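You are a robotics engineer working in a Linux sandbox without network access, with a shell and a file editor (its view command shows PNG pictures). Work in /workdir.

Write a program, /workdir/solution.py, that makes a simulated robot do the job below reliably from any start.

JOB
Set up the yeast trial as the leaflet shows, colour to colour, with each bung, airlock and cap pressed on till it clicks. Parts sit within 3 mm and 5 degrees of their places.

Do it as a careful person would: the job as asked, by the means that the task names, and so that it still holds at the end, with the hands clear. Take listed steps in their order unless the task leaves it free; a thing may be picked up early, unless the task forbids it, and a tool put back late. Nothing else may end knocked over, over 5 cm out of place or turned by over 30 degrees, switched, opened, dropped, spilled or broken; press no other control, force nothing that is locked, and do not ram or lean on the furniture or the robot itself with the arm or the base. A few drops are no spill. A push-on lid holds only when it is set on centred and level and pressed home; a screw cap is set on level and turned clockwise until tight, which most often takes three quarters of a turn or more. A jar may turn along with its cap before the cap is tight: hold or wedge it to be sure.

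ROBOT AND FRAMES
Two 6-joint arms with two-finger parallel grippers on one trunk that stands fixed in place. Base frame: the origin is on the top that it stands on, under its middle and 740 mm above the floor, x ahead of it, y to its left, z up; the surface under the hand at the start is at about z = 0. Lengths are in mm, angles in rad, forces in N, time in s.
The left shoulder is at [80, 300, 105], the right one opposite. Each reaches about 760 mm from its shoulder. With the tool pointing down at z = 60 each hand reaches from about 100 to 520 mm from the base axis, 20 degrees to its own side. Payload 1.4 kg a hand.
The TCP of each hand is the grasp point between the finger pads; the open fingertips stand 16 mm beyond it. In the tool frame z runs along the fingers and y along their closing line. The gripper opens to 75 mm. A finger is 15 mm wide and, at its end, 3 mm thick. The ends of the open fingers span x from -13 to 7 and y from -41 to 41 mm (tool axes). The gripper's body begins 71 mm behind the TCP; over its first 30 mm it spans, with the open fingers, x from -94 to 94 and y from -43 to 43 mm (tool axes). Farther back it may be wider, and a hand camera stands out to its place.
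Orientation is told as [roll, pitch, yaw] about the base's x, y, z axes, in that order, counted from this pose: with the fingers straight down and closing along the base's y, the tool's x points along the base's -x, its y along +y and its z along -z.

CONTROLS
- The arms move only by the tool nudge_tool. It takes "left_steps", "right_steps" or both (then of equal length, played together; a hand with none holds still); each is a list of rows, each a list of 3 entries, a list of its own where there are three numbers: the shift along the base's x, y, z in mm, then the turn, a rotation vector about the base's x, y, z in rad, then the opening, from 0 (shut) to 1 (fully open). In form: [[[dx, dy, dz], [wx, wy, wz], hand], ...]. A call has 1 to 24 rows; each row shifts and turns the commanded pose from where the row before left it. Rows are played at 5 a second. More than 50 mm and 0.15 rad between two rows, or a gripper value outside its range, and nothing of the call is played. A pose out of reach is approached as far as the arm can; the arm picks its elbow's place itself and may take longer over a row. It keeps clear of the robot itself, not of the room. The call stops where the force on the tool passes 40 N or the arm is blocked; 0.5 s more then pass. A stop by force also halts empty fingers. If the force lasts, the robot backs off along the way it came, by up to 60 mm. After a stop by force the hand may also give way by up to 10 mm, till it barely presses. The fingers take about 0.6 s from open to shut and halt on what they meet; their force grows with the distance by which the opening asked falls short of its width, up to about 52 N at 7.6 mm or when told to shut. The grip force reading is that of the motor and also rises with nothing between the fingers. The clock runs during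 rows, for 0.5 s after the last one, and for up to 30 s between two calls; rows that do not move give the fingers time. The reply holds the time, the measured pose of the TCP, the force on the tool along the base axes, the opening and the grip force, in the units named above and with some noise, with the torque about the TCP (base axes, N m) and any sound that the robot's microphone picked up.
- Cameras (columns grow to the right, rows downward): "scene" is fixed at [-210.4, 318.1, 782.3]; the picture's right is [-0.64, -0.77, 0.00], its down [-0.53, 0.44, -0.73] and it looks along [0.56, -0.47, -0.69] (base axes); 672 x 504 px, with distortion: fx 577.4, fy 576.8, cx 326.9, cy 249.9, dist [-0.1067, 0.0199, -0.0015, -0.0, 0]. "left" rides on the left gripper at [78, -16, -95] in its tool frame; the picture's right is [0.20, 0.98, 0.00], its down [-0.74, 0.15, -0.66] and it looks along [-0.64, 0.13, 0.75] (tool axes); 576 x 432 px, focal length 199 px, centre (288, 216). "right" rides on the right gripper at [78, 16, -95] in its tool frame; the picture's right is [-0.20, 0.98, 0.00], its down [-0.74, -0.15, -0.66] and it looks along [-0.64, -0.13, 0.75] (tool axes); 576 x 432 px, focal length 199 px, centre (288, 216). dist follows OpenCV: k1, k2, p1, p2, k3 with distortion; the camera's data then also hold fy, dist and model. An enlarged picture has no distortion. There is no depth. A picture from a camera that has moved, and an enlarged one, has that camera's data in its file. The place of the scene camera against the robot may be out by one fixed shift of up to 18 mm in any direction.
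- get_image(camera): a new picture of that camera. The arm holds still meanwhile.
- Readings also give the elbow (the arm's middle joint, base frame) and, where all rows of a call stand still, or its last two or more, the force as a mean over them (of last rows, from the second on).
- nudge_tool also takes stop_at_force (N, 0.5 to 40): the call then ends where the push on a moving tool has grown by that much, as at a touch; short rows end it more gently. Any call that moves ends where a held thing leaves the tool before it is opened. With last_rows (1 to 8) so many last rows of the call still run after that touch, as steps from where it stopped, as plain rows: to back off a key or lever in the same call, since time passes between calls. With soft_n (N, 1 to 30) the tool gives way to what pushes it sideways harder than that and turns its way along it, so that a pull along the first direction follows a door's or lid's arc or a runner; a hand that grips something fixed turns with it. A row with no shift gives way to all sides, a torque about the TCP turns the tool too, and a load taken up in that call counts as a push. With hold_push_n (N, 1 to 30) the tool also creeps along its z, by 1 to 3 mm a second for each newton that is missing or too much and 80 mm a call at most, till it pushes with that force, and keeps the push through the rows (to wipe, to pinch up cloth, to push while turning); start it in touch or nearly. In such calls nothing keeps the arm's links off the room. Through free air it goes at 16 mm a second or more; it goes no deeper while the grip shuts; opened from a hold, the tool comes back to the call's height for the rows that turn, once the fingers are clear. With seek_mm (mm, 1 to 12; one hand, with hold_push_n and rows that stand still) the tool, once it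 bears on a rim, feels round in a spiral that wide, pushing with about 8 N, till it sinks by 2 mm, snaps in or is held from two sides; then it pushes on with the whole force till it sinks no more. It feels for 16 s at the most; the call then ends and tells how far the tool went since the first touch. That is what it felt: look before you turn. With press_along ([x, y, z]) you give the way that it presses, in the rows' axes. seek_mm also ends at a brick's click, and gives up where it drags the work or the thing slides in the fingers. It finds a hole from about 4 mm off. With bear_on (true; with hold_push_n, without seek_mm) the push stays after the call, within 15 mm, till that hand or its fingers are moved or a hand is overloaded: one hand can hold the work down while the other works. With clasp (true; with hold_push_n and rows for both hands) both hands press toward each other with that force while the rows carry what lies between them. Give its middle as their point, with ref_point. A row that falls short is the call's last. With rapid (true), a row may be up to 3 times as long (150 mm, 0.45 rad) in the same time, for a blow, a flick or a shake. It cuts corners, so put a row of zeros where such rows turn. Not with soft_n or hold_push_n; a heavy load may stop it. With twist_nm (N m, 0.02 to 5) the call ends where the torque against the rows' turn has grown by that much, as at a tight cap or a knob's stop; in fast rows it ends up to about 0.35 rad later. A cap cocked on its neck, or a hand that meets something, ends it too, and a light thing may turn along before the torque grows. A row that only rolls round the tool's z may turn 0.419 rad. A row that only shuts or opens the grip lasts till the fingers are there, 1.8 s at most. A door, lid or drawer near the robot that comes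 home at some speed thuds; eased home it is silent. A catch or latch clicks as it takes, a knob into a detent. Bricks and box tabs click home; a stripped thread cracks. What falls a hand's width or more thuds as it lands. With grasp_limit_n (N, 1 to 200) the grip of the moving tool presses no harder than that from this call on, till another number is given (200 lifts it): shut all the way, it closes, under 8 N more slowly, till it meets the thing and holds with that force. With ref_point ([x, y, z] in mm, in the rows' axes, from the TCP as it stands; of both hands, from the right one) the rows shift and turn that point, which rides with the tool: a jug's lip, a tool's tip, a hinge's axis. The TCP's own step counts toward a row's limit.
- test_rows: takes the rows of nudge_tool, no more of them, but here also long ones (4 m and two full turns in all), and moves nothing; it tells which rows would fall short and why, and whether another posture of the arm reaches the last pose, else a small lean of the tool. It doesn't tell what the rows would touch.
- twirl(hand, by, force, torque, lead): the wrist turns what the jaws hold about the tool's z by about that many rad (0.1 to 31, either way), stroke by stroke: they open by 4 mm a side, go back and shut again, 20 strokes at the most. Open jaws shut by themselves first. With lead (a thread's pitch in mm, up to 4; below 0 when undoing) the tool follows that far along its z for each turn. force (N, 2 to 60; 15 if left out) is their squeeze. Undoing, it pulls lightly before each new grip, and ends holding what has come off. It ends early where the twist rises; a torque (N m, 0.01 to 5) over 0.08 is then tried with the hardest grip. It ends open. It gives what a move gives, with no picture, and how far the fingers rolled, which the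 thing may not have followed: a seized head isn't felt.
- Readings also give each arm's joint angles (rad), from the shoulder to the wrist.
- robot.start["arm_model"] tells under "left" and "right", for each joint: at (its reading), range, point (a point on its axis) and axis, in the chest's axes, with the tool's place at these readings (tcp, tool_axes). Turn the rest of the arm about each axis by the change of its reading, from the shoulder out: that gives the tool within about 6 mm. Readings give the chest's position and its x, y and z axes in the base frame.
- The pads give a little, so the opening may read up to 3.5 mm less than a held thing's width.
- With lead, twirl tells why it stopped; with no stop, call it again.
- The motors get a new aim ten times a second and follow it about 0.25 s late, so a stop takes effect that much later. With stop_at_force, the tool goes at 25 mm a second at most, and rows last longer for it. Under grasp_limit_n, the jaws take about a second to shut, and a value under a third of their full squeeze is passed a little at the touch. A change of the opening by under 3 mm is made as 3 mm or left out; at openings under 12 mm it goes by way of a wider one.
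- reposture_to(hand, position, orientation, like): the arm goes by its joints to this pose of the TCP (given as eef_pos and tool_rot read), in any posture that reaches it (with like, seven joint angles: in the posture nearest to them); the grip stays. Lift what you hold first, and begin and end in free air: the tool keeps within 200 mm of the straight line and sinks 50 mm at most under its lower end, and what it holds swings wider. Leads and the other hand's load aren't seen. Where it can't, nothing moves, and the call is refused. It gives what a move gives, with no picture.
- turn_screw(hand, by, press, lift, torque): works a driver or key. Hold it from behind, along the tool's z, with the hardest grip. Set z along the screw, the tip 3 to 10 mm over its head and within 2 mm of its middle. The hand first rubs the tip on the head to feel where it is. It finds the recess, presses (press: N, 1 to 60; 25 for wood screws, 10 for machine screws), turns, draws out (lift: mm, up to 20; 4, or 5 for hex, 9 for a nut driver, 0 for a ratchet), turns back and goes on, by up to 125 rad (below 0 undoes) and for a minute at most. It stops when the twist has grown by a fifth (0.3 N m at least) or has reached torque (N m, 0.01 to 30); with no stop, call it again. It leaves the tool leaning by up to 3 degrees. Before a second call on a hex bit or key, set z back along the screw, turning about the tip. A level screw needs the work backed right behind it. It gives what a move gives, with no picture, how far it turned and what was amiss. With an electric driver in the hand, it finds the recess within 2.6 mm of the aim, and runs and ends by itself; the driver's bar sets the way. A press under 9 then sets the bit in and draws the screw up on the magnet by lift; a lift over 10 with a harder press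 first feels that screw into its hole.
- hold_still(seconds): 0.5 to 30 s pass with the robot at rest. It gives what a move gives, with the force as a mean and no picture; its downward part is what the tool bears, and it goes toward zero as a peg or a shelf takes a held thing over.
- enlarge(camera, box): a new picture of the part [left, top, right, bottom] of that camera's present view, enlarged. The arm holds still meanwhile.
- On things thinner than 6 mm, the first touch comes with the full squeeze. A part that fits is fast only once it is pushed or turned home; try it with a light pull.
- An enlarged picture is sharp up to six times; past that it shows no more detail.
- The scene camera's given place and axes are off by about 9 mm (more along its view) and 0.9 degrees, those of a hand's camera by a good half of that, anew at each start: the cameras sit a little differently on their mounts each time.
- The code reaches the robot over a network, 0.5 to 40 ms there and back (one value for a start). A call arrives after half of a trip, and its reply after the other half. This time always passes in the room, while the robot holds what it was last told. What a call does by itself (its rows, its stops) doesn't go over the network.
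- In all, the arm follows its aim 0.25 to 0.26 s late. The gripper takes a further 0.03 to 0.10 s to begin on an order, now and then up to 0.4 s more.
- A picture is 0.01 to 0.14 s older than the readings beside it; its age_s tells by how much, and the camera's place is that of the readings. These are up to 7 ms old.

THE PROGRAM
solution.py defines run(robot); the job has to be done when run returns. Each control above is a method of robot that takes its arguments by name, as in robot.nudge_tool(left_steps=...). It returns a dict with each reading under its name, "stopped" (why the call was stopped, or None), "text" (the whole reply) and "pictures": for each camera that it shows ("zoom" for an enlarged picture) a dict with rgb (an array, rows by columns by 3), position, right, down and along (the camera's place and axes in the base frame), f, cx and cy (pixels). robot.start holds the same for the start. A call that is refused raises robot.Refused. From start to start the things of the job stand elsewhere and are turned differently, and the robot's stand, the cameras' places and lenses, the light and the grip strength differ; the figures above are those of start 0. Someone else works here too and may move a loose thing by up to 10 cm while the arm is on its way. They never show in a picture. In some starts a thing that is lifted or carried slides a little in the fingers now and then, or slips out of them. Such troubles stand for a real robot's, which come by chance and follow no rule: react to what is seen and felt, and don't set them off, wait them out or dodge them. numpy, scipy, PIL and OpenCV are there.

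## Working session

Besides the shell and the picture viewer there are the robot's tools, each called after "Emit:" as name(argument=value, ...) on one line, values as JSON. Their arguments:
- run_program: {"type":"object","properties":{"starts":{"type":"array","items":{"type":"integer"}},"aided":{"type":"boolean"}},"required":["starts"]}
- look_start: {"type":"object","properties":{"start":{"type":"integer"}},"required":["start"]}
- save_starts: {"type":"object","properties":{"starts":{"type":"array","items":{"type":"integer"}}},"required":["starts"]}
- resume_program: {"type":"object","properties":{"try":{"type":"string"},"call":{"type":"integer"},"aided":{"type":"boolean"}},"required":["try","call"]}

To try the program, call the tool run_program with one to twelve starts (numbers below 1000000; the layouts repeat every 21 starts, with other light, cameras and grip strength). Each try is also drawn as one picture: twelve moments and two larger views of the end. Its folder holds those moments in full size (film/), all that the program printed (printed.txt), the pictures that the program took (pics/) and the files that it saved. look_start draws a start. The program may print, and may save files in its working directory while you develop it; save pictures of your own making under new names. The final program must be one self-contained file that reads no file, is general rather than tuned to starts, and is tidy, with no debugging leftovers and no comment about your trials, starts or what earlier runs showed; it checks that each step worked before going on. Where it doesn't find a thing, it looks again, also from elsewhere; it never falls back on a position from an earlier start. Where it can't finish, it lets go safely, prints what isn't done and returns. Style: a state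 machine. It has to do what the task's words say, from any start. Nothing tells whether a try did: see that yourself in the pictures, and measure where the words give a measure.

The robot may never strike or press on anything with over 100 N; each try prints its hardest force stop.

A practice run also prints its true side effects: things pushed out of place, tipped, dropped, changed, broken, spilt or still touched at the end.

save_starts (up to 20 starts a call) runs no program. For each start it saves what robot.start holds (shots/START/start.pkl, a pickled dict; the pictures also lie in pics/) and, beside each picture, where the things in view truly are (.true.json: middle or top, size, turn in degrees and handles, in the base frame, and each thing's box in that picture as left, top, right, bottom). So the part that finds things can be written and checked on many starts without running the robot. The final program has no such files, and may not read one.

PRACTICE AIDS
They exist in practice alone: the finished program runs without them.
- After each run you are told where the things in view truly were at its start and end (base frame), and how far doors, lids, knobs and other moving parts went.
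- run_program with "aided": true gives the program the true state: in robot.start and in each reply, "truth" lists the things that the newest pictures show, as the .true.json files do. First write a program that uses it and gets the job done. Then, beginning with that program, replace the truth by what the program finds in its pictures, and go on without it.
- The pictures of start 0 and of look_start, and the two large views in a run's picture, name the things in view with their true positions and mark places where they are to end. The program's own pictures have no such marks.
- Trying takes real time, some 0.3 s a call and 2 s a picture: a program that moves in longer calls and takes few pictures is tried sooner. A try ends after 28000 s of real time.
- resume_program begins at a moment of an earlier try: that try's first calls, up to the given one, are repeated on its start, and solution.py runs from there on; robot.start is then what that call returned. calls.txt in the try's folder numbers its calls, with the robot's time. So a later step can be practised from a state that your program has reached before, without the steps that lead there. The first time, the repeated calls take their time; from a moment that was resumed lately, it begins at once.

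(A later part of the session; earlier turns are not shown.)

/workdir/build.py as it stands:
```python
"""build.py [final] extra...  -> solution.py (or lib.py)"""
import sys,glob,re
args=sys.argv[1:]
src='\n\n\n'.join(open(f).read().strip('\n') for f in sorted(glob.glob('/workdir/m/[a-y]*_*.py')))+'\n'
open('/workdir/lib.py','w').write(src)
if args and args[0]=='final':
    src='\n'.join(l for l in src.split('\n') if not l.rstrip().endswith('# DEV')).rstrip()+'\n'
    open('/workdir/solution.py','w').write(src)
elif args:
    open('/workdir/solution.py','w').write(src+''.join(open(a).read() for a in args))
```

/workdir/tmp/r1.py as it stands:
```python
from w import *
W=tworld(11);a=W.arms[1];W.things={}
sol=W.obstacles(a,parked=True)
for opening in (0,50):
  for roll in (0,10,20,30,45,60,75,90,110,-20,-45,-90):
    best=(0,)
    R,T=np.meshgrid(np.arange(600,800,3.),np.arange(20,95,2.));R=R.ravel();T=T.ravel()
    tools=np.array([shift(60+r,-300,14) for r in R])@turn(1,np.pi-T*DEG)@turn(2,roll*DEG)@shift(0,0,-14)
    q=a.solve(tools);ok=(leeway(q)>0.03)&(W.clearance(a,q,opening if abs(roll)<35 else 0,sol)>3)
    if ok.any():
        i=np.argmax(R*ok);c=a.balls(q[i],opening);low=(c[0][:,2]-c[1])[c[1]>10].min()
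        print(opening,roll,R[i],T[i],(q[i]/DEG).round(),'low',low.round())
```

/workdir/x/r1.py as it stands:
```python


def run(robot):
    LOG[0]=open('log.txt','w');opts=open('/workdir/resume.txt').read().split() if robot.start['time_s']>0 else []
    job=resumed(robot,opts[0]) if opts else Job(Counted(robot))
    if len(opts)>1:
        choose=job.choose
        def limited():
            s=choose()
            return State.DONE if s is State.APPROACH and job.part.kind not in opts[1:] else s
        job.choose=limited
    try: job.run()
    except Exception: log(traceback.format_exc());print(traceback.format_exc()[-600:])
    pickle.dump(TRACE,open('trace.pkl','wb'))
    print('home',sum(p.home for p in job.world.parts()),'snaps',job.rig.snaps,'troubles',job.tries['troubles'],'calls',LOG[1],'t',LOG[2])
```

Emit:
run_program(starts=[20,1008,1030,1052,1074,1096,1118,1140,1162,1184,1206,1228])

```text
start 20: the program ran to its end; ended at 960 s after 793 calls; force stops 0; side effects: none; picture: runs/041_start20/film.png
truly, at the start (base frame, mm): red trial bottle middle [612.0, 179.0, 64.0], turned -135.0 degrees; yellow trial bottle middle [250.0, -8.0, 64.0], turned -110.0 degrees; blue trial bottle middle [478.0, 144.0, 64.0], turned -134.0 degrees; red bung middle [238.0, 344.0, 14.0], turned -70.0 degrees; red airlock middle [290.0, -248.0, 17.0], turned -78.0 degrees; red dust cap middle [521.0, -376.0, 8.0], turned -92.0 degrees; yellow bung middle [497.0, -106.0, 14.0], turned 65.0 degrees; yellow airlock middle [201.0, -302.0, 17.0], turned -29.0 degrees; yellow dust cap middle [200.0, -92.0, 8.0], turned 168.0 degrees; blue bung middle [251.0, 95.0, 14.0], turned -96.0 degrees; blue airlock middle [329.0, -380.0, 17.0], turned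 46.0 degrees; airlock stand middle [450.0, -390.0, 14.0], turned -90.0 degrees; leaflet middle [660.0, -119.0, 133.0], turned -92.0 degrees
truly, at the end (base frame, mm): red trial bottle middle [371.0, -4.0, 72.0], turned 176.0 degrees; yellow trial bottle middle [370.0, -99.0, 72.0], turned -179.0 degrees; blue trial bottle middle [371.0, -196.0, 72.0], turned -135.0 degrees; red bung middle [371.0, -4.0, 136.0], turned -94.0 degrees; red airlock middle [371.0, -4.0, 170.0], turned -158.0 degrees; red dust cap middle [370.0, -4.0, 211.0], turned -55.0 degrees; yellow bung middle [370.0, -99.0, 136.0], turned 1.0 degrees; yellow airlock middle [370.0, -99.0, 170.0], turned 168.0 degrees; yellow dust cap middle [370.0, -99.0, 211.0], turned 84.0 degrees; blue bung middle [371.0, -196.0, 136.0], turned -135.0 degrees; blue airlock middle [371.0, -196.0, 170.0], turned -132.0 degrees; blue dust cap middle [371.0, -196.0, 211.0], turned 31.0 degrees
The yeast trial is set up.

start 1008: the program ran to its end; ended at 1292 s after 1066 calls; force stops 0; side effects: none; picture: runs/041_start1008/film.png
truly, at the start (base frame, mm): red trial bottle middle [459.0, -103.0, 64.0], turned -155.0 degrees; yellow trial bottle middle [185.0, -106.0, 64.0], turned 137.0 degrees; blue trial bottle middle [488.0, 103.0, 64.0], turned 128.0 degrees; red bung middle [247.0, 100.0, 14.0], turned 168.0 degrees; red airlock middle [212.0, -272.0, 17.0], turned -2.0 degrees; red dust cap middle [480.0, -287.0, 8.0], turned -167.0 degrees; yellow bung middle [656.0, 113.0, 14.0], turned -74.0 degrees; yellow airlock middle [251.0, -398.0, 17.0], turned -98.0 degrees; yellow dust cap middle [516.0, -564.0, 8.0], turned 90.0 degrees; blue bung middle [485.0, 15.0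, 14.0], turned -36.0 degrees; blue airlock middle [125.0, -527.0, 17.0], turned -154.0 degrees; airlock stand middle [450.0, -490.0, 14.0], turned -90.0 degrees; leaflet middle [657.0, -184.0, 133.0], turned -84.0 degrees
truly, at the end (base frame, mm): red trial bottle middle [369.0, -104.0, 72.0], turned 96.0 degrees; yellow trial bottle middle [370.0, -200.0, 72.0], turned 60.0 degrees; blue trial bottle middle [371.0, -294.0, 72.0], turned 128.0 degrees; red bung middle [369.0, -104.0, 136.0], turned 97.0 degrees; red airlock middle [369.0, -104.0, 170.0], turned 112.0 degrees; red dust cap middle [369.0, -104.0, 211.0], turned 175.0 degrees; yellow bung middle [370.0, -200.0, 136.0], turned -120.0 degrees; yellow airlock middle [370.0, -200.0, 170.0], turned 155.0 degrees; yellow dust cap middle [370.0, -200.0, 211.0], turned 133.0 degrees; blue bung middle [371.0, -294.0, 136.0], turned -142.0 degrees; blue airlock middle [371.0, -294.0, 170.0], turned -132.0 degrees; blue dust cap middle [371.0, -294.0, 211.0], turned -27.0 degrees
APPROACH: the red airlock is not where it was
GRIP: the fingers missed the blue cap
APPROACH: the right arm would fall short
APPROACH: the right arm finds no free way
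APPROACH: the right arm would fall short
APPROACH: the right arm would fall short
APPROACH: the right arm would fall short
APPROACH: the right arm would fall short
APPROACH: the right arm would fall short
APPROACH: the right arm would fall short
APPROACH: the right arm would fall short
APPROACH: the right arm would fall short
APPROACH: the right arm would fall short
APPROACH: the right arm would fall short
GRIP: the right arm would fall short
APPROACH: the right arm would fall short
GRIP: the fingers missed the blue cap
The yeast trial is set up.

start 1030: the program ran to its end; ended at 883 s after 774 calls; force stops 1, the hardest at 40 N; side effects: none; picture: runs/041_start1030/film.png
truly, at the start (base frame, mm): red trial bottle middle [516.0, 386.0, 64.0], turned -146.0 degrees; yellow trial bottle middle [497.0, 33.0, 64.0], turned -107.0 degrees; blue trial bottle middle [170.0, 42.0, 64.0], turned 61.0 degrees; red bung middle [423.0, 197.0, 14.0], turned -18.0 degrees; red airlock middle [379.0, -209.0, 17.0], turned -94.0 degrees; red dust cap middle [217.0, -69.0, 8.0], turned 32.0 degrees; yellow bung middle [320.0, 320.0, 14.0], turned 117.0 degrees; yellow airlock middle [226.0, -321.0, 17.0], turned 173.0 degrees; yellow dust cap middle [492.0, -137.0, 8.0], turned -133.0 degrees; blue bung middle [241.0, 343.0, 14.0], turned 56.0 degrees; blue airlock middle [372.0, -285.0, 17.0], turned -60.0 degrees; blue dust cap middle [578.0, -441.0, 8.0], turned -72.0 degrees; airlock stand middle [450.0, -290.0, 14.0], turned -90.0 degrees; leaflet middle [650.0, -23.0, 133.0], turned -90.0 degrees
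truly, at the end (base frame, mm): red trial bottle middle [372.0, 97.0, 72.0], turned 132.0 degrees; yellow trial bottle middle [372.0, -2.0, 72.0], turned -106.0 degrees; blue trial bottle middle [369.0, -94.0, 72.0], turned 20.0 degrees; red bung middle [372.0, 97.0, 136.0], turned -48.0 degrees; red airlock middle [372.0, 97.0, 170.0], turned 44.0 degrees; red dust cap middle [372.0, 97.0, 211.0], turned 44.0 degrees; yellow bung middle [372.0, -2.0, 136.0], turned -16.0 degrees; yellow airlock middle [371.0, -2.0, 170.0], turned -175.0 degrees; yellow dust cap middle [371.0, -2.0, 211.0], turned -141.0 degrees; blue bung middle [369.0, -94.0, 136.0], turned 20.0 degrees; blue airlock middle [369.0, -94.0, 170.0], turned 129.0 degrees; blue dust cap middle [369.0, -94.0, 211.0], turned -24.0 degrees
The yeast trial is set up.

start 1052: the program ran to its end; ended at 1400 s after 1140 calls; force stops 0; side effects: none; picture: runs/041_start1052/film.png
truly, at the start (base frame, mm): red trial bottle middle [456.0, -10.0, 64.0], turned -45.0 degrees; yellow trial bottle middle [250.0, -185.0, 64.0], turned 119.0 degrees; blue trial bottle middle [214.0, -46.0, 64.0], turned 63.0 degrees; red bung middle [326.0, 342.0, 14.0], turned -154.0 degrees; red airlock middle [196.0, -400.0, 17.0], turned -99.0 degrees; red dust cap middle [574.0, -419.0, 8.0], turned 177.0 degrees; yellow bung middle [151.0, 36.0, 14.0], turned 180.0 degrees; yellow airlock middle [517.0, -249.0, 17.0], turned -86.0 degrees; yellow dust cap middle [341.0, -312.0, 8.0], turned 80.0 degrees; blue bung middle [456.0, 152.0, 14.0], turned -135.0 degrees; blue airlock middle [489.0, -135.0, 17.0], turned 29.0 degrees; blue dust cap middle [317.0, -436.0, 8.0], turned 72.0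 degrees; airlock stand middle [450.0, -390.0, 14.0], turned -90.0 degrees; leaflet middle [676.0, -121.0, 133.0], turned -90.0 degrees
truly, at the end (base frame, mm): red trial bottle middle [371.0, -6.0, 72.0], turned -107.0 degrees; blue trial bottle middle [369.0, -195.0, 72.0], turned -21.0 degrees; red airlock middle [371.0, -6.0, 170.0], turned -117.0 degrees; red dust cap middle [371.0, -6.0, 211.0], turned -123.0 degrees; yellow airlock middle [517.0, -249.0, 17.0], turned -86.0 degrees; yellow dust cap middle [341.0, -312.0, 8.0], turned 80.0 degrees; blue bung middle [369.0, -195.0, 136.0], turned 159.0 degrees; blue airlock middle [369.0, -195.0, 170.0], turned 163.0 degrees; blue dust cap middle [369.0, -195.0, 211.0], turned 48.0 degrees
LINE_UP: the yellow bottle is not to be seen
APPROACH: the yellow bung is not where it was
LINE_UP: the yellow bottle is not to be seen
LINE_UP: the yellow bottle is not to be seen
Not in place: yellow bung, yellow airlock, yellow cap

start 1074: the program ran to its end; ended at 859 s after 750 calls; force stops 0; side effects: none; picture: runs/041_start1074/film.png
truly, at the start (base frame, mm): red trial bottle middle [417.0, 229.0, 64.0], turned 53.0 degrees; yellow trial bottle middle [455.0, 90.0, 64.0], turned -70.0 degrees; blue trial bottle middle [488.0, -45.0, 64.0], turned -136.0 degrees; red bung middle [379.0, 82.0, 14.0], turned -85.0 degrees; red airlock middle [326.0, -544.0, 17.0], turned -5.0 degrees; red dust cap middle [320.0, -609.0, 8.0], turned -32.0 degrees; yellow bung middle [279.0, 16.0, 14.0], turned 68.0 degrees; yellow airlock middle [239.0, -278.0, 17.0], turned -39.0 degrees; yellow dust cap middle [263.0, -128.0, 8.0], turned 2.0 degrees; blue bung middle [267.0, 104.0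, 14.0], turned 108.0 degrees; blue airlock middle [457.0, -283.0, 17.0], turned 110.0 degrees; blue dust cap middle [501.0, -165.0, 8.0], turned -131.0 degrees; airlock stand middle [450.0, -490.0, 14.0], turned -90.0 degrees; leaflet middle [658.0, -305.0, 133.0], turned -87.0 degrees
truly, at the end (base frame, mm): red trial bottle middle [370.0, -104.0, 72.0], turned -59.0 degrees; yellow trial bottle middle [369.0, -199.0, 72.0], turned -111.0 degrees; blue trial bottle middle [371.0, -294.0, 72.0], turned -180.0 degrees; red bung middle [369.0, -104.0, 136.0], turned -149.0 degrees; red airlock middle [369.0, -104.0, 170.0], turned -161.0 degrees; red dust cap middle [369.0, -104.0, 211.0], turned 33.0 degrees; yellow bung middle [369.0, -199.0, 136.0], turned -21.0 degrees; yellow airlock middle [369.0, -198.0, 170.0], turned 174.0 degrees; yellow dust cap middle [369.0, -198.0, 211.0], turned 44.0 degrees; blue bung middle [371.0, -294.0, 136.0], turned 0.0 degrees; blue airlock middle [371.0, -294.0, 170.0], turned -137.0 degrees; blue dust cap middle [371.0, -294.0, 211.0], turned 163.0 degrees
The yeast trial is set up.

start 1096: the program ran to its end; ended at 1032 s after 878 calls; force stops 0; side effects: none; picture: runs/041_start1096/film.png
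truly, at the start (base frame, mm): red trial bottle middle [473.0, 71.0, 64.0], turned 106.0 degrees; yellow trial bottle middle [254.0, -142.0, 64.0], turned -173.0 degrees; blue trial bottle middle [587.0, 127.0, 64.0], turned 90.0 degrees; red bung middle [280.0, 86.0, 14.0], turned -132.0 degrees; red airlock middle [358.0, -511.0, 17.0], turned -36.0 degrees; red dust cap middle [592.0, -502.0, 8.0], turned 40.0 degrees; yellow bung middle [260.0, -303.0, 14.0], turned -50.0 degrees; yellow airlock middle [264.0, -406.0, 17.0], turned -106.0 degrees; yellow dust cap middle [380.0, -407.0, 8.0], turned -58.0 degrees; blue bung middle [507.0, -153.0, 14.0], turned 39.0 degrees; blue airlock middle [482.0, -318.0, 17.0], turned -34.0 degrees; blue dust cap middle [218.0, -608.0, 8.0], turned 121.0 degrees; airlock stand middle [450.0, -490.0, 14.0], turned -90.0 degrees; leaflet middle [674.0, -200.0, 133.0], turned -90.0 degrees
truly, at the end (base frame, mm): red trial bottle middle [372.0, -103.0, 72.0], turned 47.0 degrees; yellow trial bottle middle [371.0, -201.0, 72.0], turned 179.0 degrees; blue trial bottle middle [372.0, -297.0, 72.0], turned 107.0 degrees; red bung middle [372.0, -103.0, 136.0], turned 137.0 degrees; red airlock middle [372.0, -103.0, 170.0], turned 148.0 degrees; yellow bung middle [371.0, -201.0, 136.0], turned -1.0 degrees; yellow airlock middle [371.0, -201.0, 170.0], turned -130.0 degrees; yellow dust cap middle [371.0, -201.0, 211.0], turned 13.0 degrees; blue bung middle [372.0, -297.0, 136.0], turned -73.0 degrees; blue airlock middle [372.0, -297.0, 170.0], turned -125.0 degrees; blue dust cap middle [372.0, -297.0, 211.0], turned 137.0 degrees
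CARRY: the right arm was stopped on its way
The yeast trial is set up.

start 1118: the program ran to its end; ended at 1007 s after 884 calls; force stops 0; side effects: none; picture: runs/041_start1118/film.png
truly, at the start (base frame, mm): red trial bottle middle [242.0, 81.0, 64.0], turned -156.0 degrees; yellow trial bottle middle [276.0, -174.0, 64.0], turned -104.0 degrees; blue trial bottle middle [494.0, -267.0, 64.0], turned 122.0 degrees; red bung middle [506.0, -44.0, 14.0], turned -30.0 degrees; red airlock middle [382.0, -431.0, 17.0], turned -131.0 degrees; red dust cap middle [306.0, -539.0, 8.0], turned -110.0 degrees; yellow bung middle [532.0, 193.0, 14.0], turned 109.0 degrees; yellow airlock middle [266.0, -626.0, 17.0], turned 3.0 degrees; yellow dust cap middle [543.0, -469.0, 8.0], turned 6.0 degrees; blue bung middle [414.0, 66.0, 14.0], turned 160.0 degrees; blue airlock middle [239.0, -410.0, 17.0], turned 16.0 degrees; blue dust cap middle [194.0, -213.0, 8.0], turned -83.0 degrees; airlock stand middle [450.0, -490.0, 14.0], turned -90.0 degrees
truly, at the end (base frame, mm): red trial bottle middle [369.0, -104.0, 72.0], turned 111.0 degrees; yellow trial bottle middle [371.0, -199.0, 72.0], turned -166.0 degrees; blue trial bottle middle [369.0, -296.0, 72.0], turned 32.0 degrees; red bung middle [369.0, -104.0, 136.0], turned -69.0 degrees; red airlock middle [369.0, -104.0, 170.0], turned 171.0 degrees; red dust cap middle [368.0, -104.0, 211.0], turned -93.0 degrees; yellow bung middle [371.0, -199.0, 136.0], turned 14.0 degrees; yellow airlock middle [371.0, -199.0, 170.0], turned 172.0 degrees; yellow dust cap middle [371.0, -199.0, 211.0], turned 31.0 degrees; blue bung middle [369.0, -296.0, 136.0], turned -58.0 degrees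; blue airlock middle [369.0, -296.0, 170.0], turned -154.0 degrees; blue dust cap middle [369.0, -296.0, 211.0], turned -84.0 degrees; airlock stand middle [450.0, -490.0, 14.0], turned -90.0 degrees
LINE_UP: the blue airlock is not to be seen
RECOVER: the right arm would fall short
RECOVER: the right arm would fall short
RECOVER: the right arm would fall short
The yeast trial is set up.

start 1140: the program ran to its end; ended at 825 s after 705 calls; force stops 0; side effects: none; picture: runs/041_start1140/film.png
truly, at the start (base frame, mm): red trial bottle middle [380.0, 233.0, 64.0], turned -47.0 degrees; yellow trial bottle middle [489.0, -40.0, 64.0], turned 38.0 degrees; blue trial bottle middle [285.0, -210.0, 64.0], turned -128.0 degrees; red bung middle [293.0, 156.0, 14.0], turned -103.0 degrees; red airlock middle [472.0, -157.0, 17.0], turned -73.0 degrees; red dust cap middle [443.0, -360.0, 8.0], turned -112.0 degrees; yellow bung middle [268.0, 53.0, 14.0], turned -156.0 degrees; yellow airlock middle [476.0, -230.0, 17.0], turned 132.0 degrees; yellow dust cap middle [509.0, -306.0, 8.0], turned -106.0 degrees; blue bung middle [168.0, 24.0, 14.0], turned 111.0 degrees; blue airlock middle [349.0, -634.0, 17.0], turned -65.0 degrees; blue dust cap middle [300.0, -445.0, 8.0], turned -63.0 degrees; airlock stand middle [450.0, -490.0, 14.0], turned -90.0 degrees; leaflet middle [666.0, -93.0, 133.0], turned -85.0 degrees
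truly, at the end (base frame, mm): red trial bottle middle [369.0, -103.0, 72.0], turned -99.0 degrees; yellow trial bottle middle [370.0, -200.0, 72.0], turned -57.0 degrees; blue trial bottle middle [371.0, -294.0, 72.0], turned 175.0 degrees; red bung middle [369.0, -103.0, 136.0], turned 171.0 degrees; red airlock middle [369.0, -103.0, 170.0], turned 159.0 degrees; red dust cap middle [369.0, -103.0, 211.0], turned -17.0 degrees; yellow bung middle [370.0, -200.0, 136.0], turned 123.0 degrees; yellow airlock middle [370.0, -200.0, 170.0], turned 155.0 degrees; yellow dust cap middle [370.0, -200.0, 211.0], turned -125.0 degrees; blue bung middle [371.0, -294.0, 136.0], turned -5.0 degrees; blue airlock middle [371.0, -294.0, 170.0], turned -127.0 degrees; blue dust cap middle [371.0, -294.0, 211.0], turned 22.0 degrees
The yeast trial is set up.

start 1162: the program ran to its end; ended at 917 s after 772 calls; force stops 0; side effects: none; picture: runs/041_start1162/film.png
truly, at the start (base frame, mm): red trial bottle middle [283.0, 92.0, 64.0], turned -55.0 degrees; yellow trial bottle middle [577.0, 169.0, 64.0], turned -106.0 degrees; blue trial bottle middle [478.0, -13.0, 64.0], turned -9.0 degrees; red bung middle [583.0, 81.0, 14.0], turned -158.0 degrees; red airlock middle [224.0, -328.0, 17.0], turned -113.0 degrees; red dust cap middle [498.0, -630.0, 8.0], turned 2.0 degrees; yellow airlock middle [161.0, -453.0, 17.0], turned -104.0 degrees; yellow dust cap middle [269.0, -365.0, 8.0], turned 69.0 degrees; blue bung middle [422.0, 110.0, 14.0], turned 40.0 degrees; blue airlock middle [360.0, -480.0, 17.0], turned -128.0 degrees; blue dust cap middle [534.0, -504.0, 8.0], turned 139.0 degrees; airlock stand middle [450.0, -490.0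, 14.0], turned -90.0 degrees; leaflet middle [671.0, -238.0, 133.0], turned -89.0 degrees
truly, at the end (base frame, mm): red trial bottle middle [370.0, -103.0, 72.0], turned -138.0 degrees; yellow trial bottle middle [371.0, -199.0, 72.0], turned 145.0 degrees; blue trial bottle middle [371.0, -294.0, 72.0], turned -79.0 degrees; red bung middle [370.0, -103.0, 136.0], turned 132.0 degrees; red airlock middle [370.0, -103.0, 170.0], turned 177.0 degrees; red dust cap middle [370.0, -103.0, 211.0], turned 66.0 degrees; yellow bung middle [371.0, -199.0, 136.0], turned -35.0 degrees; yellow airlock middle [371.0, -199.0, 170.0], turned 134.0 degrees; yellow dust cap middle [371.0, -199.0, 211.0], turned 39.0 degrees; blue bung middle [371.0, -294.0, 136.0], turned -79.0 degrees; blue airlock middle [371.0, -294.0, 170.0], turned -137.0 degrees; blue dust cap middle [371.0, -294.0, 211.0], turned 149.0 degrees; airlock stand middle [450.0, -490.0, 14.0], turned -90.0 degrees
APPROACH: the yellow cap is not where it was
The yeast trial is set up.

start 1184: the program ran to its end; ended at 1030 s after 764 calls; force stops 0; side effects: none; picture: runs/041_start1184/film.png
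truly, at the start (base frame, mm): red trial bottle middle [164.0, 26.0, 64.0], turned -115.0 degrees; yellow trial bottle middle [-3.0, 165.0, 64.0], turned -108.0 degrees; blue trial bottle middle [357.0, -39.0, 64.0], turned 169.0 degrees; red bung middle [80.0, -75.0, 14.0], turned -41.0 degrees; red airlock middle [498.0, 200.0, 17.0], turned 139.0 degrees; red dust cap middle [755.0, 243.0, 8.0], turned -24.0 degrees; yellow bung middle [250.0, -140.0, 14.0], turned 160.0 degrees; yellow airlock middle [716.0, -58.0, 17.0], turned 124.0 degrees; yellow dust cap middle [473.0, -41.0, 8.0], turned -65.0 degrees; blue bung middle [333.0, 226.0, 14.0], turned 130.0 degrees; blue airlock middle [415.0, -131.0, 17.0], turned -22.0 degrees; blue dust cap middle [572.0, -34.0, 8.0], turned -148.0 degrees; leaflet middle [403.0, 374.0, 133.0], turned 1.0 degrees; airlock stand middle [690.0, 150.0, 14.0], turned 0.0 degrees
truly, at the end (base frame, mm): red trial bottle middle [304.0, 69.0, 72.0], turned -175.0 degrees; yellow trial bottle middle [400.0, 70.0, 72.0], turned 139.0 degrees; blue trial bottle middle [494.0, 69.0, 72.0], turned 150.0 degrees; red bung middle [304.0, 69.0, 136.0], turned -175.0 degrees; red airlock middle [304.0, 69.0, 170.0], turned 157.0 degrees; red dust cap middle [304.0, 69.0, 211.0], turned 12.0 degrees; yellow bung middle [400.0, 70.0, 136.0], turned 139.0 degrees; yellow airlock middle [716.0, -58.0, 17.0], turned 124.0 degrees; yellow dust cap middle [473.0, -41.0, 8.0], turned -65.0 degrees; blue bung middle [494.0, 69.0, 136.0], turned -30.0 degrees; blue airlock middle [494.0, 69.0, 170.0], turned 86.0 degrees; blue dust cap middle [495.0, 69.0, 211.0], turned -90.0 degrees; leaflet middle [403.0, 374.0, 133.0], turned 1.0 degrees
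Not in place: yellow airlock, yellow cap

start 1206: the program ran to its end; ended at 988 s after 825 calls; force stops 0; side effects: none; picture: runs/041_start1206/film.png
truly, at the start (base frame, mm): red trial bottle middle [381.0, -60.0, 64.0], turned 131.0 degrees; yellow trial bottle middle [182.0, 54.0, 64.0], turned 79.0 degrees; blue trial bottle middle [286.0, 25.0, 64.0], turned -83.0 degrees; red bung middle [312.0, 190.0, 14.0], turned 150.0 degrees; red airlock middle [469.0, -102.0, 17.0], turned 123.0 degrees; red dust cap middle [366.0, -349.0, 8.0], turned 132.0 degrees; yellow bung middle [62.0, 93.0, 14.0], turned 122.0 degrees; yellow airlock middle [282.0, -446.0, 17.0], turned 62.0 degrees; yellow dust cap middle [270.0, -269.0, 8.0], turned 25.0 degrees; blue bung middle [225.0, -174.0, 14.0], turned 109.0 degrees; blue airlock middle [442.0, -161.0, 17.0], turned -24.0 degrees; blue dust cap middle [561.0, -507.0, 8.0], turned -105.0 degrees; airlock stand middle [594.0, -311.0, 14.0], turned -45.0 degrees; leaflet middle [550.0, 27.0, 133.0], turned -48.0 degrees
truly, at the end (base frame, mm): red trial bottle middle [266.0, -94.0, 72.0], turned 146.0 degrees; yellow trial bottle middle [331.0, -162.0, 72.0], turned -8.0 degrees; blue trial bottle middle [398.0, -229.0, 72.0], turned 155.0 degrees; red bung middle [266.0, -94.0, 136.0], turned 56.0 degrees; red airlock middle [266.0, -94.0, 170.0], turned -176.0 degrees; red dust cap middle [266.0, -94.0, 211.0], turned -130.0 degrees; yellow bung middle [331.0, -162.0, 136.0], turned 172.0 degrees; blue bung middle [398.0, -229.0, 136.0], turned -25.0 degrees; blue airlock middle [398.0, -230.0, 170.0], turned -122.0 degrees; blue dust cap middle [398.0, -230.0, 211.0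], turned -66.0 degrees
The yeast trial is set up.

start 1228: the program ran to its end; ended at 875 s after 765 calls; force stops 0; side effects: none; picture: runs/041_start1228/film.png
truly, at the start (base frame, mm): red trial bottle middle [491.0, -70.0, 64.0], turned -23.0 degrees; yellow trial bottle middle [407.0, 65.0, 64.0], turned 142.0 degrees; blue trial bottle middle [209.0, -161.0, 64.0], turned -105.0 degrees; red bung middle [363.0, 197.0, 14.0], turned 11.0 degrees; red airlock middle [302.0, -344.0, 17.0], turned 115.0 degrees; red dust cap middle [309.0, -559.0, 8.0], turned 111.0 degrees; yellow bung middle [511.0, -150.0, 14.0], turned 45.0 degrees; yellow airlock middle [397.0, -663.0, 17.0], turned 85.0 degrees; yellow dust cap middle [201.0, -243.0, 8.0], turned 40.0 degrees; blue bung middle [484.0, 60.0, 14.0], turned 14.0 degrees; blue airlock middle [536.0, -469.0, 17.0], turned -107.0 degrees; blue dust cap middle [165.0, -376.0, 8.0], turned 36.0 degrees; airlock stand middle [450.0, -490.0, 14.0], turned -90.0 degrees
truly, at the end (base frame, mm): red trial bottle middle [369.0, -106.0, 72.0], turned -64.0 degrees; yellow trial bottle middle [370.0, -199.0, 72.0], turned 45.0 degrees; blue trial bottle middle [369.0, -294.0, 72.0], turned -158.0 degrees; red bung middle [369.0, -106.0, 136.0], turned -64.0 degrees; red airlock middle [369.0, -106.0, 170.0], turned 166.0 degrees; red dust cap middle [369.0, -106.0, 211.0], turned 159.0 degrees; yellow bung middle [370.0, -199.0, 136.0], turned -45.0 degrees; yellow airlock middle [369.0, -199.0, 170.0], turned 163.0 degrees; yellow dust cap middle [369.0, -199.0, 211.0], turned 106.0 degrees; blue bung middle [369.0, -294.0, 136.0], turned -68.0 degrees; blue airlock middle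 [369.0, -294.0, 170.0], turned 157.0 degrees; blue dust cap middle [369.0, -294.0, 211.0], turned -14.0 degrees
APPROACH: the blue cap is not where it was
The yeast trial is set up.
```

View /workdir/runs/041_start1052/film.png

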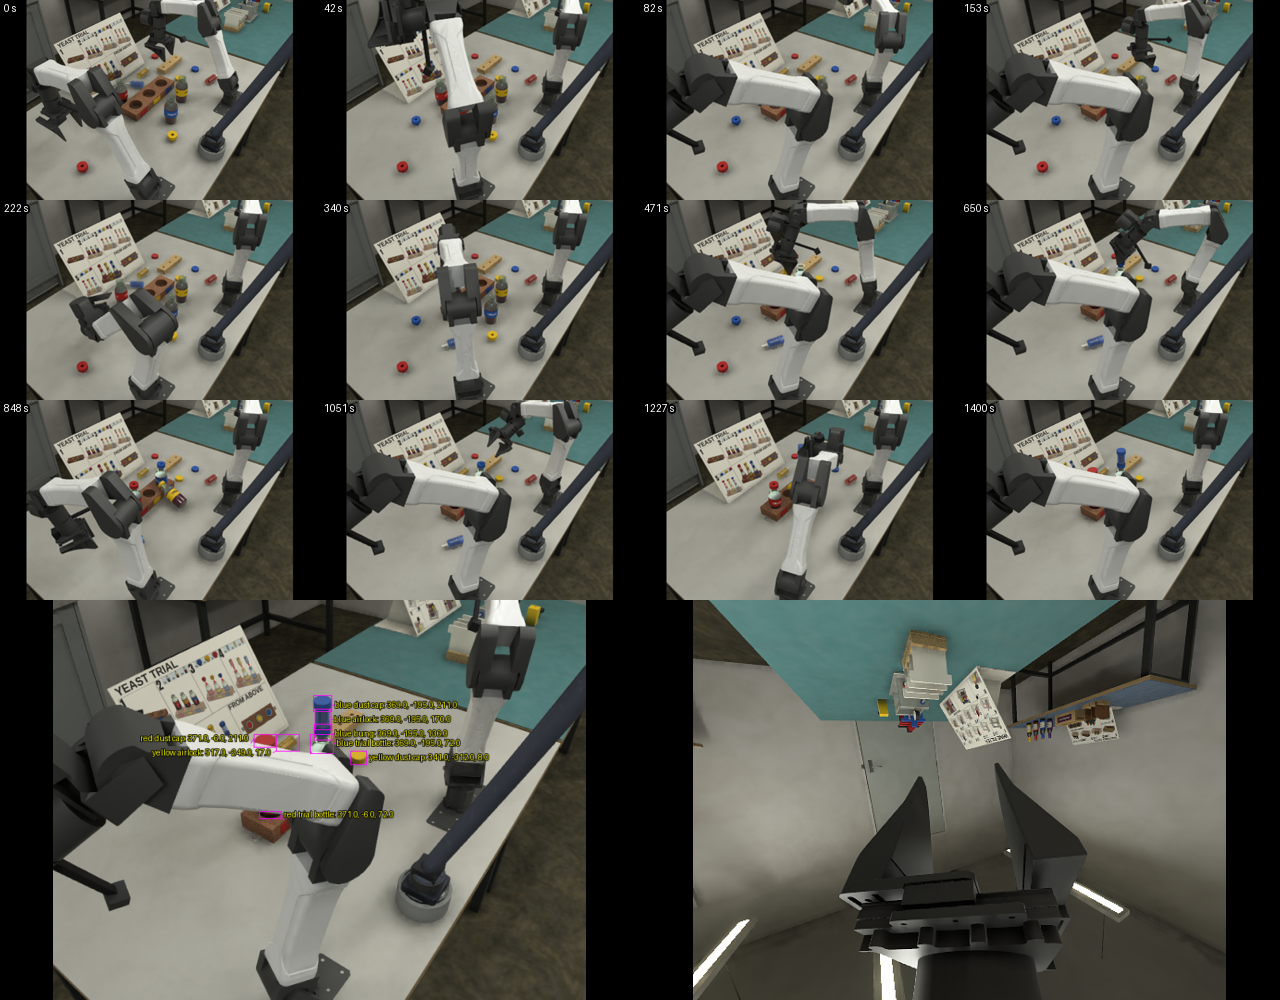

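```bash
cd /workdir; ls runs/041_start1052/pics | grep zoom.png | wc -l; grep -n enlarge runs/041_start1052/calls.txt | awk '{printf "%s@%s ", $1,$2}' | cut -c1-3000; echo; grep -c . runs/041_start1030/calls.txt; grep -v -E "nudge_tool$|test_rows$|enlarge$|get_image$" runs/041_start1030/calls.txt | head
```

```text
133
175:175@280.7 178:178@283.3 184:184@289.1 189:189@296.7 197:197@302.8 208:208@323.4 211:211@325.3 221:221@335.9 224:224@340.5 233:233@350.2 243:243@359.8 248:248@365.0 251:251@367.1 259:259@375.3 262:262@379.6 269:269@386.6 279:279@395.8 288:288@410.3 291:291@412.0 299:299@419.6 302:302@424.9 309:309@431.4 319:319@439.8 324:324@447.6 327:327@449.1 339:339@462.5 342:342@467.4 347:347@471.3 350:350@474.3 353:353@477.4 356:356@480.6 357:357@481.2 360:360@483.1 376:376@497.1 377:377@497.3 382:382@501.1 385:385@502.7 395:395@512.1 398:398@514.2 403:403@518.2 406:406@521.2 409:409@524.2 412:412@527.2 415:415@529.2 416:416@529.4 421:421@537.7 422:422@537.9 430:430@543.8 439:439@561.8 442:442@563.4 450:450@571.8 453:453@576.6 458:458@580.5 461:461@583.5 462:462@583.8 465:465@585.6 481:481@598.3 494:494@618.8 497:497@620.3 509:509@633.5 512:512@639.1 517:517@643.5 520:520@646.4 521:521@646.8 524:524@648.5 540:540@662.1 547:547@670.5 607:607@754.9 610:610@756.4 618:618@765.1 623:623@773.7 624:624@773.8 629:629@779.3 632:632@782.4 635:635@785.5 638:638@788.9 856:856@1106.1 859:859@1107.8 869:869@1119.3 872:872@1123.9 880:880@1129.7 885:885@1133.6 890:890@1137.8 893:893@1139.4 899:899@1145.9 904:904@1152.9 905:905@1153.1 910:910@1158.8 913:913@1161.8 916:916@1164.8 919:919@1167.8 931:931@1186.0 934:934@1188.0 946:946@1202.0 951:951@1212.2 956:956@1216.3 959:959@1219.0 962:962@1221.8 965:965@1224.5 968:968@1227.3 969:969@1227.5 984:984@1241.0 995:995@1259.4 998:998@1261.5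 1004:1004@1267.0 1009:1009@1278.3 1014:1014@1282.2 1017:1017@1285.0 1020:1020@1287.7 1021:1021@1287.9 1036:1036@1299.9 1043:1043@1308.0 1046:1046@1309.6 1052:1052@1315.1 1055:1055@1320.8 1060:1060@1324.6 1063:1063@1327.5 1064:1064@1327.8 1067:1067@1329.6 1078:1078@1337.4 1083:1083@1342.9 1086:1086@1344.5 1098:1098@1358.0 1103:1103@1366.3 1108:1108@1370.6 1111:1111@1373.6 1114:1114@1376.5 1117:1117@1379.4 1120:1120@1382.3 1123:1123@1385.2 1124:1124@1385.5 1127:1127@1387.3 1138:1138@1394.8 

774
```

```bash
cd /workdir; cat > zm <<'E'
#!/usr/bin/env python3
import sys,glob,cv2,numpy as np,re
d=sys.argv[1];a,b=map(int,sys.argv[2].split('-'));w=int(sys.argv[3]) if len(sys.argv)>3 else 240
fs=sorted((int(f.split('/')[-1].split('_')[0]),f) for f in glob.glob(f'/workdir/runs/{d}/pics/*.png'))
ims=[]
for n,f in fs:
    if a<=n<=b:
        im=cv2.resize(cv2.imread(f),(w,w*3//4),interpolation=cv2.INTER_AREA);cv2.putText(im,f.split('/')[-1][:-4],(2,12),0,.45,(0,255,255),1);ims.append(im)
k=1440//w
while len(ims)%k: ims.append(ims[0]*0)
cv2.imwrite('/workdir/tmp/mo.png',np.vstack([np.hstack(ims[i:i+k]) for i in range(0,len(ims),k)]))
E
chmod +x zm; ./zm 041_start1052 310-640; ls runs/041_start1052/film
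```

```text
00_0s.png
01_42s.png
02_82s.png
03_153s.png
04_222s.png
05_340s.png
06_471s.png
07_650s.png
08_848s.png
09_1051s.png
10_1227s.png
11_1400s.png
```

View /workdir/tmp/mo.png

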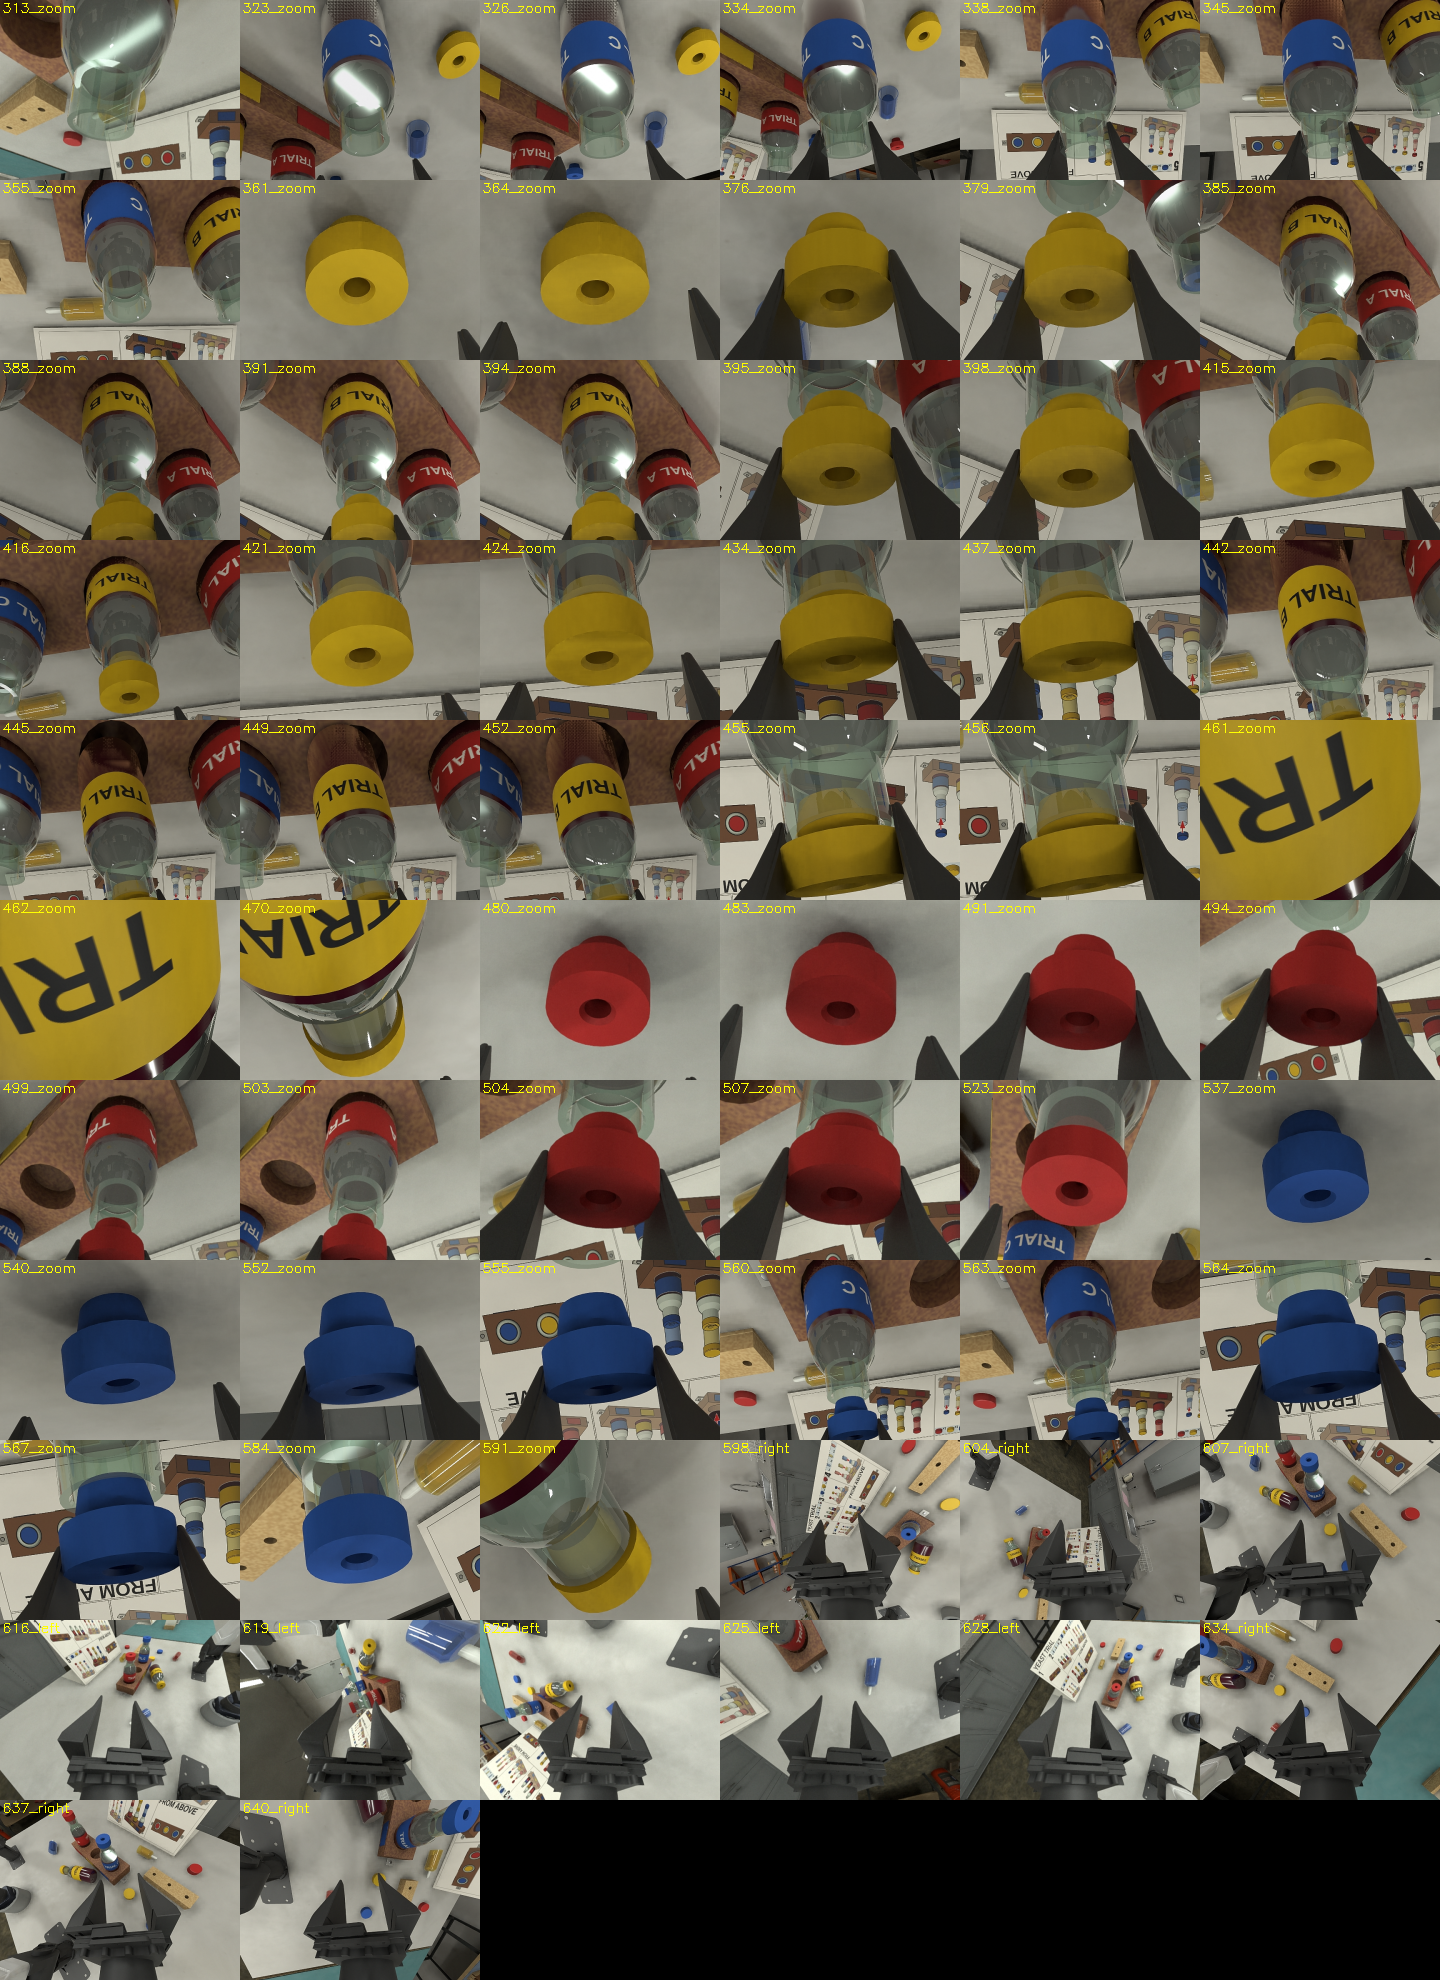

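View /workdir/runs/041_start1052/film/08_848s.png

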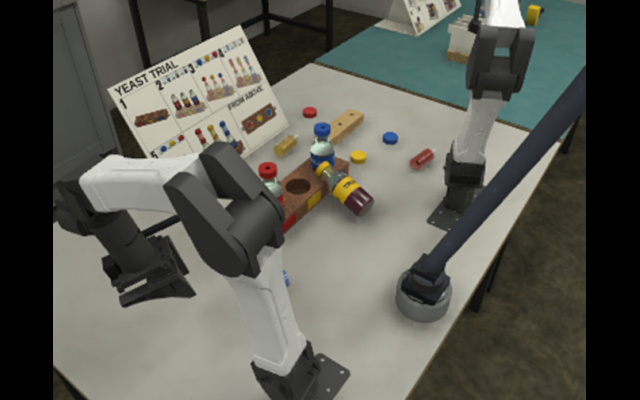

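```bash
cd /workdir; cp solution.py tmp/final_041.py; python3 build.py x/dev.py x/r1.py
```

```text
(no output)
```

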